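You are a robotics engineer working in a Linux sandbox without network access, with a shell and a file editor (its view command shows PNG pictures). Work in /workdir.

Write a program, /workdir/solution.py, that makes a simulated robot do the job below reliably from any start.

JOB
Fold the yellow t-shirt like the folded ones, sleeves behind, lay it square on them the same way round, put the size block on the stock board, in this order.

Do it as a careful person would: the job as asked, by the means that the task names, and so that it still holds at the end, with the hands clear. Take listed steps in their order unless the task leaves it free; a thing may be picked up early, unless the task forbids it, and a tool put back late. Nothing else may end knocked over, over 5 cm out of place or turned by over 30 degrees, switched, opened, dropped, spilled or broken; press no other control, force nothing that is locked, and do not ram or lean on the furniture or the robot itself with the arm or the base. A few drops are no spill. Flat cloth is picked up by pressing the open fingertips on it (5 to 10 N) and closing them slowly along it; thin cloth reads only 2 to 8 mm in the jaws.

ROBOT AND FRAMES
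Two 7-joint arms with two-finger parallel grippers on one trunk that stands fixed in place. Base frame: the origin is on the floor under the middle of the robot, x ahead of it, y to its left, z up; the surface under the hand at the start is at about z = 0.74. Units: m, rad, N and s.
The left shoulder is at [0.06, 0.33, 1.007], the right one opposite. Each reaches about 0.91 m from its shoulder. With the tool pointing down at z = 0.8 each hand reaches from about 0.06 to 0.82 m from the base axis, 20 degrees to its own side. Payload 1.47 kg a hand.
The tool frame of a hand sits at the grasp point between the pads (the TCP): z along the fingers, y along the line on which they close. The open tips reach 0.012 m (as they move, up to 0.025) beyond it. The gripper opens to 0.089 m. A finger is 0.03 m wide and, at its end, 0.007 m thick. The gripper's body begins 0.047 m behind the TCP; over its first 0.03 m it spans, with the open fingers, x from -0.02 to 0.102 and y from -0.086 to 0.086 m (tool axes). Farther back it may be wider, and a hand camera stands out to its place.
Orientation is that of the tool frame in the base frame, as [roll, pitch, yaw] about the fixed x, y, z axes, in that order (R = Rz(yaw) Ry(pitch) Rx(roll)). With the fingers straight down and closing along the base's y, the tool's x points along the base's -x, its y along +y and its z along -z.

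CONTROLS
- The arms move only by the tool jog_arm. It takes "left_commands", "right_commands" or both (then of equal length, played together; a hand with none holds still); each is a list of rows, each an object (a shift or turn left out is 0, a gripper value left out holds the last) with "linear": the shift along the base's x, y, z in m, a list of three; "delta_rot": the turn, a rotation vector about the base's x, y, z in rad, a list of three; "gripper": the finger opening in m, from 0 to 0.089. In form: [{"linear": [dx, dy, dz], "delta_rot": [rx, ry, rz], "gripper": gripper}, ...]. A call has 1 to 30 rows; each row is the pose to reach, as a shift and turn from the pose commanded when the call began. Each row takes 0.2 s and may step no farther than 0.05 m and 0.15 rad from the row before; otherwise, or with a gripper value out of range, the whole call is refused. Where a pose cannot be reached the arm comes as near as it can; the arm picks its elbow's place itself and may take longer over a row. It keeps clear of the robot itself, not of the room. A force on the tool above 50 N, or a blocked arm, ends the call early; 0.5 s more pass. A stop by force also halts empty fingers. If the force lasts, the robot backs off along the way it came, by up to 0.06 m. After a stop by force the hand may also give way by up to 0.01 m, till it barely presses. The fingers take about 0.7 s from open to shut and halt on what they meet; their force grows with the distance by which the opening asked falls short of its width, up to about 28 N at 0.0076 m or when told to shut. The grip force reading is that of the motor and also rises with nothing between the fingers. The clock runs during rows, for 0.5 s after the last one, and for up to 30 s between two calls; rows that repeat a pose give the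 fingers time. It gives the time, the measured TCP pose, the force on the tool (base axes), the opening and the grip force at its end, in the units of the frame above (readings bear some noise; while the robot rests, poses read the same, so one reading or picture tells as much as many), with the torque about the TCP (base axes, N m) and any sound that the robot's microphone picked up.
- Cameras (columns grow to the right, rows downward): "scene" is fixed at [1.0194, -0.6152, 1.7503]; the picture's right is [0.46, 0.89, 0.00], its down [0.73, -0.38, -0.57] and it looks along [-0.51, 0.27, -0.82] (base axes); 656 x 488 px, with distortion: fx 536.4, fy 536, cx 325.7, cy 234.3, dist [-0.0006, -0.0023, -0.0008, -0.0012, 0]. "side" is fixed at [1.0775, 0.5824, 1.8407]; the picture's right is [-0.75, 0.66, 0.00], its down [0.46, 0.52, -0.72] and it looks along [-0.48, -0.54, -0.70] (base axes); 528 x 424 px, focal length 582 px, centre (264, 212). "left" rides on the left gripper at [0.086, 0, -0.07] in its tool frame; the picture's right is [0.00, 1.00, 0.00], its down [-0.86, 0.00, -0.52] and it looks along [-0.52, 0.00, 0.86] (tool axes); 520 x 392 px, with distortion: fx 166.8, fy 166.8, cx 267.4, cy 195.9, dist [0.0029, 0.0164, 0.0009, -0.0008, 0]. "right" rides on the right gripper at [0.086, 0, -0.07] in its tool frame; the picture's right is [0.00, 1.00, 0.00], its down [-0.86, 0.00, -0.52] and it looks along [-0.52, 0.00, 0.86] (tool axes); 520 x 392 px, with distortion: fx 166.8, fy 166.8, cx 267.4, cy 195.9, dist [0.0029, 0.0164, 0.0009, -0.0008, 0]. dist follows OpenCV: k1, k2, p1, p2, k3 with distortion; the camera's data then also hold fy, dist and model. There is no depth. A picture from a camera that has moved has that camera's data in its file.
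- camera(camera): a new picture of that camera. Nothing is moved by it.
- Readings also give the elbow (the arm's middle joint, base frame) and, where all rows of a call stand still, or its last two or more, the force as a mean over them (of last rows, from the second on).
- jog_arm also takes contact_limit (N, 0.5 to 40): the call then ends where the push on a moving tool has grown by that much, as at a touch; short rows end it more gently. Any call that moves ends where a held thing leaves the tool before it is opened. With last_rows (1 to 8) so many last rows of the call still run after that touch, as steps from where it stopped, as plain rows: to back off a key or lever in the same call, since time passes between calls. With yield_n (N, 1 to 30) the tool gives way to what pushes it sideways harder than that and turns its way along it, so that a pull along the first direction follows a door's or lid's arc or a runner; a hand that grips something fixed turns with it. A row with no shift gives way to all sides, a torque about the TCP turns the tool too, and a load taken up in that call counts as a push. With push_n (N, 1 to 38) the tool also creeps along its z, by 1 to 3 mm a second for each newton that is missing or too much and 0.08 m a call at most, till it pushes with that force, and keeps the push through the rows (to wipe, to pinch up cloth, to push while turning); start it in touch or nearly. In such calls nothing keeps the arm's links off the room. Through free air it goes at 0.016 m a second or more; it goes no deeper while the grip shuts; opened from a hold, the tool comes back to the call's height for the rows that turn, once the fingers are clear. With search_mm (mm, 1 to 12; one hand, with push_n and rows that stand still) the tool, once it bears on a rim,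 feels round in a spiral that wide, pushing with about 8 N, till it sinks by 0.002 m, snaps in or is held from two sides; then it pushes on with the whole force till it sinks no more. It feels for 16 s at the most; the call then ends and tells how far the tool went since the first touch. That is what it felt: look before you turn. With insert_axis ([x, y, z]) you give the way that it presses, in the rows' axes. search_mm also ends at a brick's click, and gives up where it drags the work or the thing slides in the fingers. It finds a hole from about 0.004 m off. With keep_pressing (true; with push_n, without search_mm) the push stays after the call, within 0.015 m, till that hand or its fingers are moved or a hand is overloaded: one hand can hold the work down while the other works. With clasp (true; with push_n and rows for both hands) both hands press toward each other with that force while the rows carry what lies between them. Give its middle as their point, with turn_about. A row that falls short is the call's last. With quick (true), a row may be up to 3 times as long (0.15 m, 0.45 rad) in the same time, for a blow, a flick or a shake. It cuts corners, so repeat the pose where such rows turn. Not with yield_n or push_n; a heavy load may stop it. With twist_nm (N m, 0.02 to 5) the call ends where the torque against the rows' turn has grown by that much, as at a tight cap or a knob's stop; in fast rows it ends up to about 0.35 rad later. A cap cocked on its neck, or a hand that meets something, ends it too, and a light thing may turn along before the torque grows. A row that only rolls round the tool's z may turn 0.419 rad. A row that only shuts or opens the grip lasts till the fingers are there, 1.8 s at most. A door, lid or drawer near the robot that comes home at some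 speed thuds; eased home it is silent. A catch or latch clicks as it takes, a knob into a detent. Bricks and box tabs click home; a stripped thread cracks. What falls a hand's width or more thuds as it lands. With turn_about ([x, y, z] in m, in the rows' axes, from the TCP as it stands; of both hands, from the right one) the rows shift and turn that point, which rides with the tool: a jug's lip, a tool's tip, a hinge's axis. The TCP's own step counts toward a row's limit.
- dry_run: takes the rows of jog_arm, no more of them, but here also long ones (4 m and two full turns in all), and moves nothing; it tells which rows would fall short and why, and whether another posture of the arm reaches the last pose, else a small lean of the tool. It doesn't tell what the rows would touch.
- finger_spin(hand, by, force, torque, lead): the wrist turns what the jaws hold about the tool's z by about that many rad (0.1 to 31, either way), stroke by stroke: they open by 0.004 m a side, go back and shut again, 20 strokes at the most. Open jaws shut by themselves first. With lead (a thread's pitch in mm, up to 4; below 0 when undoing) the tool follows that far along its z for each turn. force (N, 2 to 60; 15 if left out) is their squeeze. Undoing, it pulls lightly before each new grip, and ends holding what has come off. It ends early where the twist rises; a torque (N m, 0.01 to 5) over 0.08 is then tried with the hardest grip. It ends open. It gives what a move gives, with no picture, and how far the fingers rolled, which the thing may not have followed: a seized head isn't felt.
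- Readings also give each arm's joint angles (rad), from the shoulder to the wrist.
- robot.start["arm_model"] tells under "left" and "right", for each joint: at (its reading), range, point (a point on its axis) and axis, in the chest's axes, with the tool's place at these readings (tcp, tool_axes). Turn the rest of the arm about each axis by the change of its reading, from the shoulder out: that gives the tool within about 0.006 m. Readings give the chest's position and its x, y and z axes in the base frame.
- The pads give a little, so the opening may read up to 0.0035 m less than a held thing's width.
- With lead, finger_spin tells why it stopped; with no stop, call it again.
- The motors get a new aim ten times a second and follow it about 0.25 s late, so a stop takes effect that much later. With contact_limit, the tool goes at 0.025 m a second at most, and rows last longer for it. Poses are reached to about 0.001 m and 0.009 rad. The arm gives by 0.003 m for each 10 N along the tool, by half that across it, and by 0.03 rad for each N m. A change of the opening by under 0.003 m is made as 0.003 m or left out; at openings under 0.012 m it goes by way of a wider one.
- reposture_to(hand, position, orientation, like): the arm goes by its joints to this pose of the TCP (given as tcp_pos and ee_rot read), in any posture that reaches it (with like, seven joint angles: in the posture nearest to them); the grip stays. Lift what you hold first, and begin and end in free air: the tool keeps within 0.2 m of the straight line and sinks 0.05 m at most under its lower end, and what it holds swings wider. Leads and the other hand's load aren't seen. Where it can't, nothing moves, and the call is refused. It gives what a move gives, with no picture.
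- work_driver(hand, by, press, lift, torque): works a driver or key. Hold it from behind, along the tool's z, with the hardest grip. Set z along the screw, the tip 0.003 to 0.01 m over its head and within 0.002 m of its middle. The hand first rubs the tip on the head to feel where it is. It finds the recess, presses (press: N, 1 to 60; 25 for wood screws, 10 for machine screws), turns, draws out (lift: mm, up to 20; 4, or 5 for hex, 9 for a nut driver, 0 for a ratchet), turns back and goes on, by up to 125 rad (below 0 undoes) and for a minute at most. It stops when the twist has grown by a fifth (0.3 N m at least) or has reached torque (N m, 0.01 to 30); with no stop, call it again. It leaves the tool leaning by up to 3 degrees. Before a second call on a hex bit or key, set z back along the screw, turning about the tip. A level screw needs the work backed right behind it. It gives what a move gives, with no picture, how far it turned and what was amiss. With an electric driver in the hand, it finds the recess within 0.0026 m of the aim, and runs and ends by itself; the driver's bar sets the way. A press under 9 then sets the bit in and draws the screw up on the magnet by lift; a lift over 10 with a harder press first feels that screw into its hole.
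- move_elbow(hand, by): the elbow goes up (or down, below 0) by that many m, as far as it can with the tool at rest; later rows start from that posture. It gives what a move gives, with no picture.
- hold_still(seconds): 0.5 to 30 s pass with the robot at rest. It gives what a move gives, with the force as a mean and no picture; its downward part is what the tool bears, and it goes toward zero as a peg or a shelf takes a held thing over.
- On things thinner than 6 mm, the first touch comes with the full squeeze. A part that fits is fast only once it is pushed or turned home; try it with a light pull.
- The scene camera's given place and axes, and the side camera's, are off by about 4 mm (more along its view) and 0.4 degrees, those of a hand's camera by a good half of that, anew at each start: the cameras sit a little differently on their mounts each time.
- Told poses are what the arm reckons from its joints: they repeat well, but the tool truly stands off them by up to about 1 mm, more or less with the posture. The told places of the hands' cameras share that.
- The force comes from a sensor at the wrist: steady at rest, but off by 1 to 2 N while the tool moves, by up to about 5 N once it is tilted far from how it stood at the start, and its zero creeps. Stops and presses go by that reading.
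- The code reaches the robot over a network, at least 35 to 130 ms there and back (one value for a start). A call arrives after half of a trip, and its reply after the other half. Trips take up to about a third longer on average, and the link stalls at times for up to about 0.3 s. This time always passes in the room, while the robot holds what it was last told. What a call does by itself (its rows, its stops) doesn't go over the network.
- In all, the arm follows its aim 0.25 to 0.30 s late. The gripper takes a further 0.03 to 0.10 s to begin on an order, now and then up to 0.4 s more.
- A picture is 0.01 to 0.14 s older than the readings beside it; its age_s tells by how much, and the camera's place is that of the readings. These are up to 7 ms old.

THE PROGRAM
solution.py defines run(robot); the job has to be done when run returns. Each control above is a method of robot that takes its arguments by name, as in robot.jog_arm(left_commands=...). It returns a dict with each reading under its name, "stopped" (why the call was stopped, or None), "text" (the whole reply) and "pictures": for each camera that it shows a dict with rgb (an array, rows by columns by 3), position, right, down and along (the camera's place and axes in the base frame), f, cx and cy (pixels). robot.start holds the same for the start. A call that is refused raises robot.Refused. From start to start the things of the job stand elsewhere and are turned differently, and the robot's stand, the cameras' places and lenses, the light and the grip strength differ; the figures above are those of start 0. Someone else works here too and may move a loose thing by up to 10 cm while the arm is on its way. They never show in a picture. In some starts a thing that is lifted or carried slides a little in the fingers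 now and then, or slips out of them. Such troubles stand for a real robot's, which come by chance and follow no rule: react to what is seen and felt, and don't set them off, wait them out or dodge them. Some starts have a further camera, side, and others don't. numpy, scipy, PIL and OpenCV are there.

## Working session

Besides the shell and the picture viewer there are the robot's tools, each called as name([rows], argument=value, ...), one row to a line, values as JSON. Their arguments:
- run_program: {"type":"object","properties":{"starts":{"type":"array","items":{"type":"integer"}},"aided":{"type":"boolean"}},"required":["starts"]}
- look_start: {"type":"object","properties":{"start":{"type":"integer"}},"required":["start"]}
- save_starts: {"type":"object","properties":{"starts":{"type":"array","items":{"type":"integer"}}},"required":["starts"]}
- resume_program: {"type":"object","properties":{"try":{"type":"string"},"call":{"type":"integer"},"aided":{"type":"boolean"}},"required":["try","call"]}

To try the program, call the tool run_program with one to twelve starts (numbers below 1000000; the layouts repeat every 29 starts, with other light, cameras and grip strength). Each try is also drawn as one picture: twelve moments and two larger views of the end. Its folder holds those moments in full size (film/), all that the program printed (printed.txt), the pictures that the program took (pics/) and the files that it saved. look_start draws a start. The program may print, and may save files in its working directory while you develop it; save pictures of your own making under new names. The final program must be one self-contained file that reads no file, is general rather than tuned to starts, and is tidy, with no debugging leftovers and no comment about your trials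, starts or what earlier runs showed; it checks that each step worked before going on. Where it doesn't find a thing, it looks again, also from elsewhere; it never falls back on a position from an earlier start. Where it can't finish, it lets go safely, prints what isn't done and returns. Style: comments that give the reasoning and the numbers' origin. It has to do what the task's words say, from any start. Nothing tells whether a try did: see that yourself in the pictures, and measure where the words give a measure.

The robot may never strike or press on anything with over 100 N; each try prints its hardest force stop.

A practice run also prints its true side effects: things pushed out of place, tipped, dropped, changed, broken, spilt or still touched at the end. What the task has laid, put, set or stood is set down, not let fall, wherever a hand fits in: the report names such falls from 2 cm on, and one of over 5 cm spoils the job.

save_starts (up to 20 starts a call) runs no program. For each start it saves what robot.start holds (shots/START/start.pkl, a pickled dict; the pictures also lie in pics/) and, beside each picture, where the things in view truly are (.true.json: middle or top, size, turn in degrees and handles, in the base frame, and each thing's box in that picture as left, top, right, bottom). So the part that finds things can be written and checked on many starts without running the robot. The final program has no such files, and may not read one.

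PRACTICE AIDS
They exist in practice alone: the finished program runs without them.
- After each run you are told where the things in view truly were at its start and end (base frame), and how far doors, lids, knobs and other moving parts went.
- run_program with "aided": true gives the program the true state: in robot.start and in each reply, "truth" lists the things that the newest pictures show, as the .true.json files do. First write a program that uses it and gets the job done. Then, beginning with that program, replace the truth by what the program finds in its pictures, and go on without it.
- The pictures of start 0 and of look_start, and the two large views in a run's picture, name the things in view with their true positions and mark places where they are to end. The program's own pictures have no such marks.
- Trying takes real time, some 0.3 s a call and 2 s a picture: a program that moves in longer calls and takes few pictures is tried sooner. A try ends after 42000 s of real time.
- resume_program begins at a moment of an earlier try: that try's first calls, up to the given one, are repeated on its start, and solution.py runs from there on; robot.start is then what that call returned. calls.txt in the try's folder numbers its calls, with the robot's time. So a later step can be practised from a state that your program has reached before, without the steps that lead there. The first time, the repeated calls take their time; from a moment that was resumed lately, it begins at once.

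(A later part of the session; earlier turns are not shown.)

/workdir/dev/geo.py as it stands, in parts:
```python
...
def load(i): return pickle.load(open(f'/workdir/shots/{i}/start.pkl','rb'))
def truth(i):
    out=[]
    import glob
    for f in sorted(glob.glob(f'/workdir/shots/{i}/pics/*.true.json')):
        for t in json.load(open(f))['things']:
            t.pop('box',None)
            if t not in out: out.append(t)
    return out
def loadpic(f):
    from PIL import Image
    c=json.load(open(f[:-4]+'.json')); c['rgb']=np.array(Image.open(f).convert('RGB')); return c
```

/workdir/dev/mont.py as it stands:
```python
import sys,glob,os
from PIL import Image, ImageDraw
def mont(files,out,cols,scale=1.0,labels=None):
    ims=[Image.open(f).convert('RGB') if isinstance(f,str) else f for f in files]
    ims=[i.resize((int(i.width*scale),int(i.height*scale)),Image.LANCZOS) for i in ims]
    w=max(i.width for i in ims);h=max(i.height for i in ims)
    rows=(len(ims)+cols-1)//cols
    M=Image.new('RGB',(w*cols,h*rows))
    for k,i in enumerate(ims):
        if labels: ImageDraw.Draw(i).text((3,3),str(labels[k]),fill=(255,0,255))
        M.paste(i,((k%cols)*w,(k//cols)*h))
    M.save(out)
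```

View /workdir/dev/m2.png

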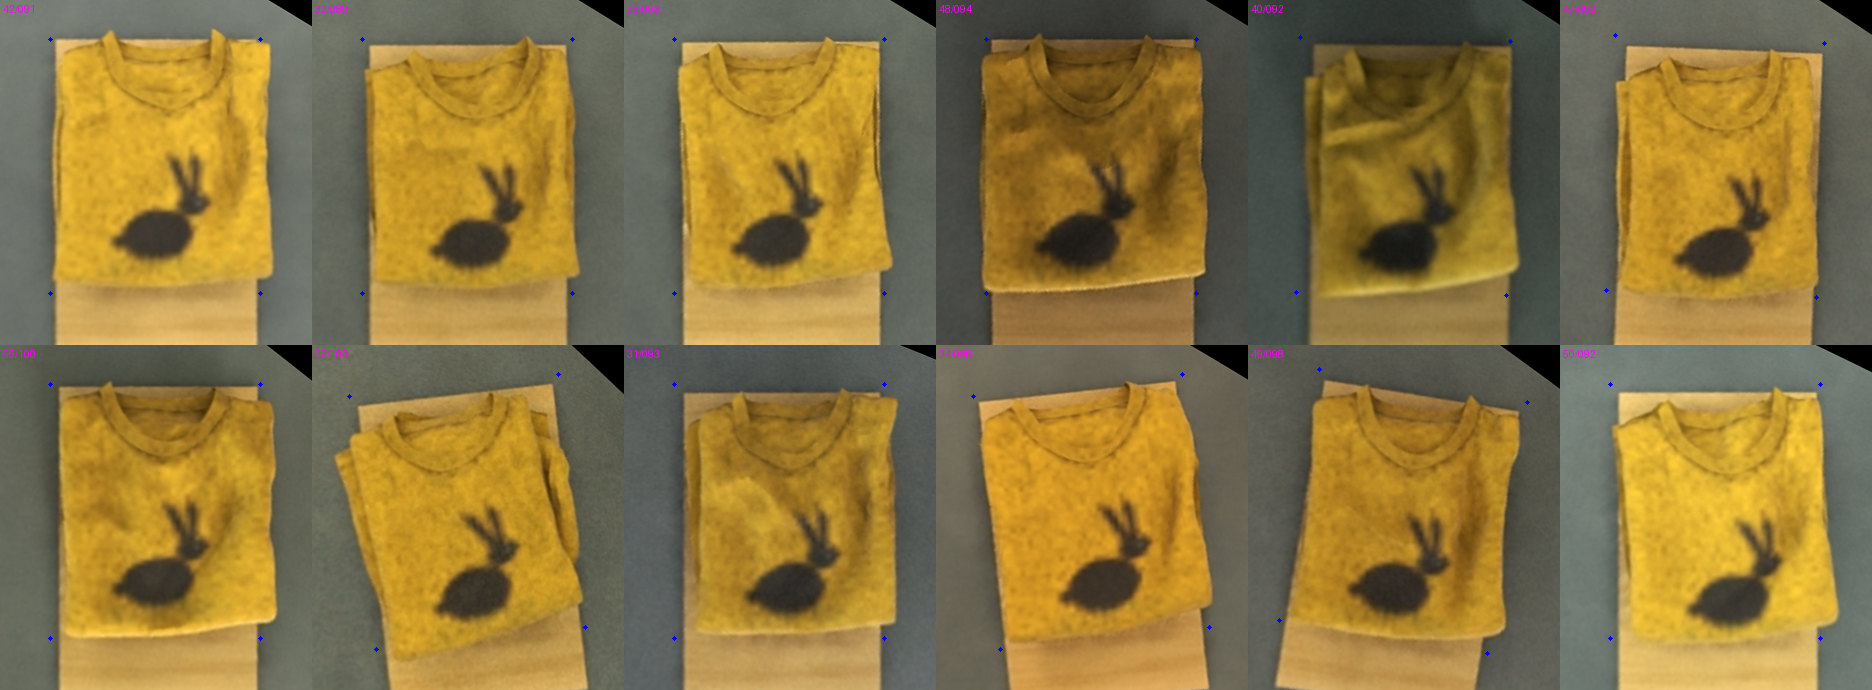

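```bash
cd /workdir; ls runs/009_start39 runs/009_start39/film; head -c 1500 runs/009_start39/printed.txt; echo; sed -n 1,12p runs/009_start39/calls.txt | cut -c1-250; ls runs/009_start39/pics | tr '\n' ' '; python3 -c "
import json,glob
f=sorted(glob.glob('shots/10/pics/*scene*.true.json'))[0]
for t in json.load(open(f)): print(t)
" | cut -c1-900
```

```text
runs/009_start39:
calls.txt
film
film.png
joints.txt
log.txt
pics
printed.txt
solution.py

runs/009_start39/film:
00_0s.png
01_7s.png
02_24s.png
03_41s.png
04_50s.png
05_75s.png
06_87s.png
07_108s.png
08_127s.png
09_140s.png
10_162s.png
11_189s.png

1 0.1 s camera
2 0.4 s camera
3 3.5 s jog_arm
4 3.5 s camera
5 7.3 s jog_arm
6 9.1 s jog_arm
7 12.4 s jog_arm
8 13.4 s jog_arm
9 15.4 s jog_arm
10 15.5 s camera
11 18.0 s jog_arm
12 19.1 s jog_arm
000_left.json 000_left.png 000_right.json 000_right.png 000_scene.json 000_scene.png 000_side.json 000_side.png 001_scene.json 001_scene.png 002_scene.json 002_scene.png 004_right.json 004_right.png 012_scene.json 012_scene.png 019_scene.json 019_scene.png 026_scene.json 026_scene.png 028_left.json 028_left.png 029_right.json 029_right.png 034_scene.json 034_scene.png 039_scene.json 039_scene.png 041_left.json 041_left.png 042_right.json 042_right.png 058_scene.json 058_scene.png 065_scene.json 065_scene.png 072_scene.json 072_scene.png 074_left.json 074_left.png 075_right.json 075_right.png 080_scene.json 080_scene.png 085_scene.json 085_scene.png 088_right.json 088_right.png 091_right.json 091_right.png 097_scene.json 097_scene.png 099_scene.json 099_scene.png 103_right.json 103_right.png 106_right.json 106_right.png 108_scene.json 108_scene.png 110_right.json 110_right.png 112_right.json 112_right.png 119_scene.json 119_scene.png 121_right.json 121_right.png 123_right.json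 123_right.png 135_right.json 135_right.png 137_side.json 137_side.png time_s
things
```

```bash
cd /workdir; grep -h "stroke\|] open\|survey" runs/009_start*/log.txt | cut -c1-120
```

```text
[8 14s] survey F(0.679,-0.160,181.9) 0.445 [0.112,0.255] [-0.218,0.163] 0.394
[8 14s] stroke 127 10
[14 25s] open F(0.679,-0.195,226.0) F(0.679,-0.196,224.0) [0.001,0.008,0.074]
[14 25s] stroke 127 0
[20 35s] open F(0.679,-0.195,270.0) F(0.676,-0.196,269.4) [0.001,0.005,0.007]
[4 3s] survey F(0.621,-0.259,-0.9) 0.448 [0.115,0.256] [-0.22,0.161] 0.342
[4 3s] stroke 127.000 5
[10 16s] open F(0.628,-0.294,-45.4) F(0.627,-0.293,-44.4) [0.002,0.006,0.054]
[10 16s] stroke 97.819 0
[16 26s] open F(0.628,-0.294,-90.0) F(0.631,-0.296,-89.4) [0.002,0.003,0.005]
[4 3s] survey F(0.681,-0.257,358.2) 0.447 [0.111,0.259] [-0.219,0.162] 0.402
[4 3s] stroke 127.000 5
[10 16s] open F(0.691,-0.292,314.1) F(0.693,-0.286,314.8) [0.001,0.003,0.004]
[10 16s] stroke 97.379 0
[16 27s] open F(0.691,-0.292,270.0) F(0.669,-0.304,288.8) [0.005,0.019,0.028]
[16 27s] stroke 97.000 0
[22 38s] open F(0.691,-0.292,270.0) F(0.678,-0.282,266.3) [0.004,0.023,0.049]
[4 4s] survey F(0.623,-0.263,356.7) 0.449 [0.114,0.257] [-0.22,0.161] 0.346
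[4 4s] stroke 127.000 5
[10 16s] open F(0.633,-0.298,313.3) F(0.637,-0.297,314.3) [0.002,0.004,0.007]
[10 16s] stroke 97.169 0
[16 27s] open F(0.633,-0.298,270.0) F(0.639,-0.300,271.2) [0.002,0.003,0.005]
[4 4s] survey F(0.566,-0.357,9.6) 0.457 [0.115,0.259] [-0.223,0.162] 0.286
[4 4s] stroke 127.000 45
[10 15s] open F(0.575,-0.392,-40.2) F(0.580,-0.377,-33.1) [0.016,0.059,0.066]
[10 15s] stroke 117.674 5
[16 24s] open F(0.575,-0.392,-61.6) F(0.544,-0.353,-47.6) [0.005,0.045,0.08]
[16 24s] stroke 97.000 0
[22 35s] open F(0.575,-0.392,-90.0) F(0.575,-0.394,-89.5) [0.004,0.041,0.051]
[4 3s] survey F(0.641,-0.259,172.9) 0.446 [0.117,0.255] [-0.22,0.164] 0.358
[4 3s] stroke 127 30
[10 15s] open F(0.643,-0.294,221.4) F(0.648,-0.304,219.6) [0.001,0.002,0.004]
[10 15s] stroke 127 20
[19 31s] open F(0.643,-0.294,270.0) F(0.647,-0.305,269.0) [0.001,0.002,0.008]
[4 3s] survey F(0.631,-0.256,182.3) 0.444 [0.112,0.255] [-0.218,0.163] 0.348
[4 3s] stroke 127 25
[10 13s] open F(0.633,-0.291,226.2) F(0.636,-0.294,224.8) [0.001,0.007,0.012]
[10 13s] stroke 127 15
[16 24s] open F(0.633,-0.291,270.0) F(0.634,-0.298,268.8) [0.002,0.004,0.007]
[4 4s] survey F(0.627,-0.251,357.7) 0.451 [0.114,0.259] [-0.221,0.162] 0.350
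[4 4s] stroke 127.000 5
[10 14s] open F(0.639,-0.286,313.8) F(0.635,-0.278,315.2) [0.001,0.004,0.009]
[10 14s] stroke 97.585 0
[16 25s] open F(0.639,-0.286,270.0) F(0.639,-0.283,270.5) [0.002,0.004,0.006]
[4 3s] survey F(0.635,-0.247,176.8) 0.444 [0.111,0.255] [-0.217,0.163] 0.352
[4 3s] stroke 127 25
[10 15s] open F(0.637,-0.282,223.4) F(0.650,-0.284,221.7) [0.002,0.012,0.019]
[10 15s] stroke 127 15
[19 35s] open F(0.637,-0.282,270.0) F(0.645,-0.296,268.8) [0.002,0.011,0.015]
[4 3s] survey F(0.647,-0.308,182.1) 0.434 [0.115,0.254] [-0.215,0.162] 0.368
[4 3s] stroke 127 30
[10 15s] open F(0.652,-0.343,226.0) F(0.657,-0.356,223.9) [0.002,0.007,0.013]
[10 15s] stroke 127 25
[16 27s] open F(0.652,-0.343,270.0) F(0.651,-0.369,266.8) [0.004,0.011,0.017]
[16 27s] stroke 127 0
[22 37s] open F(0.652,-0.343,270.0) F(0.652,-0.350,268.6) [0.004,0.014,0.024]
[4 3s] survey F(0.686,-0.213,190.5) 0.442 [0.114,0.254] [-0.217,0.162] 0.404
[4 3s] stroke 127 10
[10 14s] open F(0.688,-0.248,230.2) F(0.688,-0.249,228.4) [0.001,0.008,0.01]
[10 14s] stroke 127 0
[19 32s] open F(0.688,-0.248,270.0) F(0.684,-0.255,268.8) [0.001,0.007,0.011]
[4 3s] survey F(0.625,-0.357,184.3) 0.447 [0.113,0.257] [-0.218,0.161] 0.338
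[4 3s] stroke 127 40
[10 14s] open F(0.625,-0.392,227.1) F(0.624,-0.392,225.7) [0.002,0.011,0.074]
[10 14s] stroke 127 35
[19 30s] open F(0.625,-0.392,270.0) F(0.603,-0.412,259.7) [0.002,0.024,0.037]
[19 30s] stroke 127 0
[25 39s] open F(0.625,-0.392,270.0) F(0.616,-0.403,266.5) [0.003,0.029,0.043]
```

```bash
cd /workdir; python3 -c "
import sys; sys.path.insert(0,'dev')
from geo import *
for t in truth(10): print(t)
print()
for i in range(29):
    T=truth(i); s=[t for t in T if t['name']=='yellow t-shirt'][0]; c=np.array(s['own_corners'])[:,:2]; o=(c[0]+c[1])/2; u=np.array(s['neck'][:2])-o
    b=[t for t in T if t['name']=='stock board'][0]
    print(i,np.round(s['centre'][:2],3),round(np.degrees(np.arctan2(u[1],u[0]))),np.round(b.get('top',b.get('centre'))[:2],3),b['yaw'], 'side' in load(i)['pictures'])
" | cut -c1-700; COLS=6 BOX="(0.24,0.92,-0.38,0.32)" RES=0.0022 python3 dev/sv.py 009 scene 3,4,5 39 34 55 49
```

```text
{'name': 'yellow t-shirt', 'centre': [0.582, -0.354, 0.742], 'corners': [[0.652, -0.086, 0.743], [0.325, -0.23, 0.742], [0.382, -0.558, 0.742], [0.738, -0.583, 0.742]], 'top_z': 0.748, 'own_corners': [[0.382, -0.558, 0.742], [0.325, -0.23, 0.742], [0.652, -0.086, 0.743], [0.738, -0.583, 0.742]], 'lies_open': 1.0, 'neck': [0.781, -0.319, 0.742]}
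{'name': 'size block', 'centre': [0.441, 0.012, 0.751], 'size': [0.05, 0.03, 0.022], 'yaw': -83.0, 'tilt': 0, 'foot_top_z': [0.74, 0.762]}
{'name': 'stock board', 'top': [0.526, -0.807, 0.745], 'size': [0.2, 0.32], 'yaw': -84.0}
{'name': 'plywood shirt bin', 'centre': [0.708, 0.049, 0.765], 'size': [0.236, 0.25, 0.05], 'yaw': -88.0, 'tilt': 0, 'foot_top_z': [0.74, 0.79]}
{'name': 'folded yellow t-shirt', 'centre': [0.561, -0.801, 0.776], 'size': [0.189, 0.229, 0.021], 'yaw': -83.0, 'tilt': 0, 'foot_top_z': [0.766, 0.787]}
{'name': 'folded yellow t-shirt', 'centre': [0.571, -0.8, 0.755], 'size': [0.189, 0.229, 0.021], 'yaw': -84.0, 'tilt': 0, 'foot_top_z': [0.743, 0.767]}
{'name': 'stock board', 'centre': [0.526, -0.807, 0.742], 'size': [0.21, 0.33, 0.005], 'yaw': -84.0, 'tilt': 0, 'foot_top_z': [0.74, 0.745]}

0 [ 0.632 -0.255] 0 [ 0.577 -0.686] -97.0 True
1 [ 0.669 -0.206] -169 [ 0.626 -0.653] -78.0 True
2 [ 0.669 -0.155] -178 [ 0.63  -0.565] -90.0 True
3 [ 0.632 -0.255] -1 [ 0.58  -0.665] -90.0 True
4 [ 0.619 -0.256] -173 [ 0.578 -0.7  ] -96.0 True
5 [ 0.682 -0.255] -2 [ 0.629 -0.693] -84.0 True
6 [ 0.682 -0.204] 5 [ 0.63  -0.645] -77.0 True
7 [ 0.632 -0.255] -4 [ 0.58  -0.665] -90.0 True
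8 [ 0.632 -0.256] -6 [ 0.58  -0.665] -90.0 True
9 [ 0.619 -0.256] -169 [ 0.58  -0.681] -94.0 True
10 [ 0.582 -0.354] 10 [ 0.526 -0.807] -84.0 True
11 [ 0.619 -0.254] 173 [ 0.578 -0.681] -91.0 True
12 [ 0.669 -0.256] -173 [ 0.63  -0.665] -90.0 True
13 [ 0.619 -0.255] -178 [ 0.58  -0.665] -90.0 True
14 [ 0.632 -0.254] 10 [ 0.578 -0.662] -88.0 True
15 [ 0.582 -0.354] 12 [ 0.526 -0.784] -85.0 True
16 [ 0.619 -0.255] -180 [ 0.578 -0.71 ] -75.0 True
17 [ 0.619 -0.306] -171 [ 0.58  -0.715] -90.0 True
18 [ 0.632 -0.255] -2 [ 0.58  -0.697] -92.0 True
19 [ 0.619 -0.255] 177 [ 0.58  -0.665] -90.0 True
20 [ 0.619 -0.305] -178 [ 0.581 -0.732] -99.0 True
21 [ 0.669 -0.206] -170 [ 0.63  -0.615] -90.0 True
22 [ 0.632 -0.255] -2 [ 0.578 -0.663] -94.0 True
23 [ 0.619 -0.254] 168 [ 0.576 -0.681] -90.0 True
24 [ 0.632 -0.256] -8 [ 0.576 -0.7  ] -87.0 True
25 [ 0.669 -0.156] -173 [ 0.63  -0.565] -90.0 True
26 [ 0.619 -0.355] -176 [ 0.58  -0.765] -90.0 True
27 [ 0.669 -0.255] 179 [ 0.626 -0.668] -87.0 True
28 [ 0.619 -0.256] -172 [ 0.578 -0.704] -79.0 True
```

View /workdir/dev/m2.png

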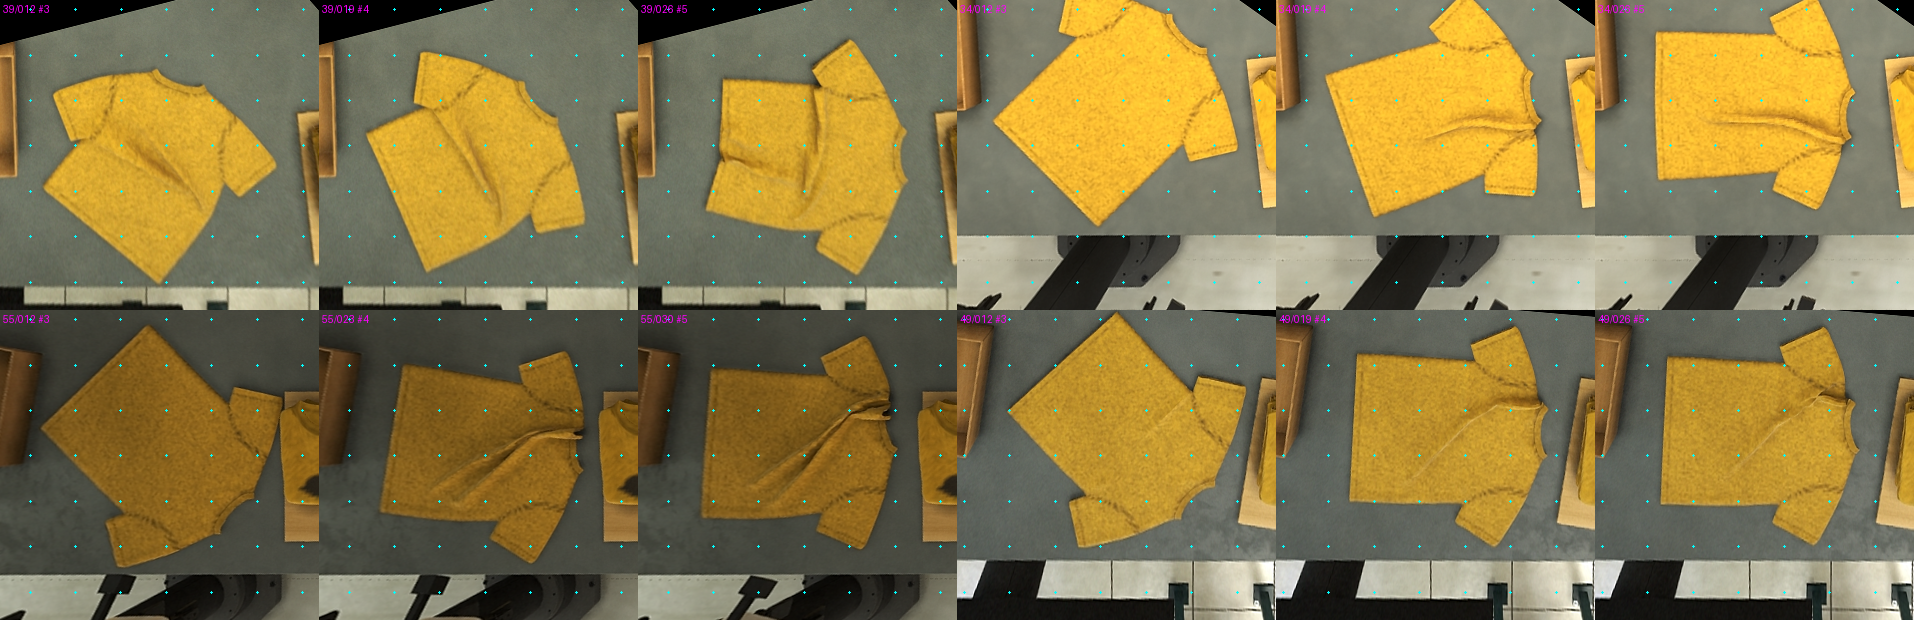

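```bash
cd /workdir; cat > dev/endv.py <<'E'
"""endv.py RUN cam start...: crop round the pile from the last picture of a fixed camera -> dev/m2.png"""
import sys,glob,os; sys.path.insert(0,'/workdir/dev')
from mont import mont
from geo import *
from PIL import Image
run,cam=sys.argv[1:3]; ims=[];labs=[]
for st in sys.argv[3:]:
    fs=sorted(glob.glob(f'/workdir/runs/{run}_start{st}/pics/*_{cam}.png'))
    if not fs: continue
    c=loadpic(fs[int(os.environ.get('K',-1))]); b=[t for t in truth(int(st)%29) if t['name']=='stock board'][0]; p=np.r_[b.get('top',b.get('centre'))[:2],0.78]+(0.02,0,0)
    d=p-np.array(c['position']); z=d@c['along']; x=c['cx']+c['f']*(d@c['right'])/z; y=c['cy']+c['f']*(d@c['down'])/z; r=0.2*c['f']/z
    ims.append(Image.fromarray(c['rgb']).crop((int(x-r),int(y-r*.85),int(x+r),int(y+r*.85))).resize((400,340),Image.LANCZOS)); labs.append(st)
mont(ims,'/workdir/dev/m2.png',4,labels=labs)
E
python3 dev/endv.py 009 scene 42 32 36 48 40 47 55 39 31 34 49 50
```

```text
(no output)
```

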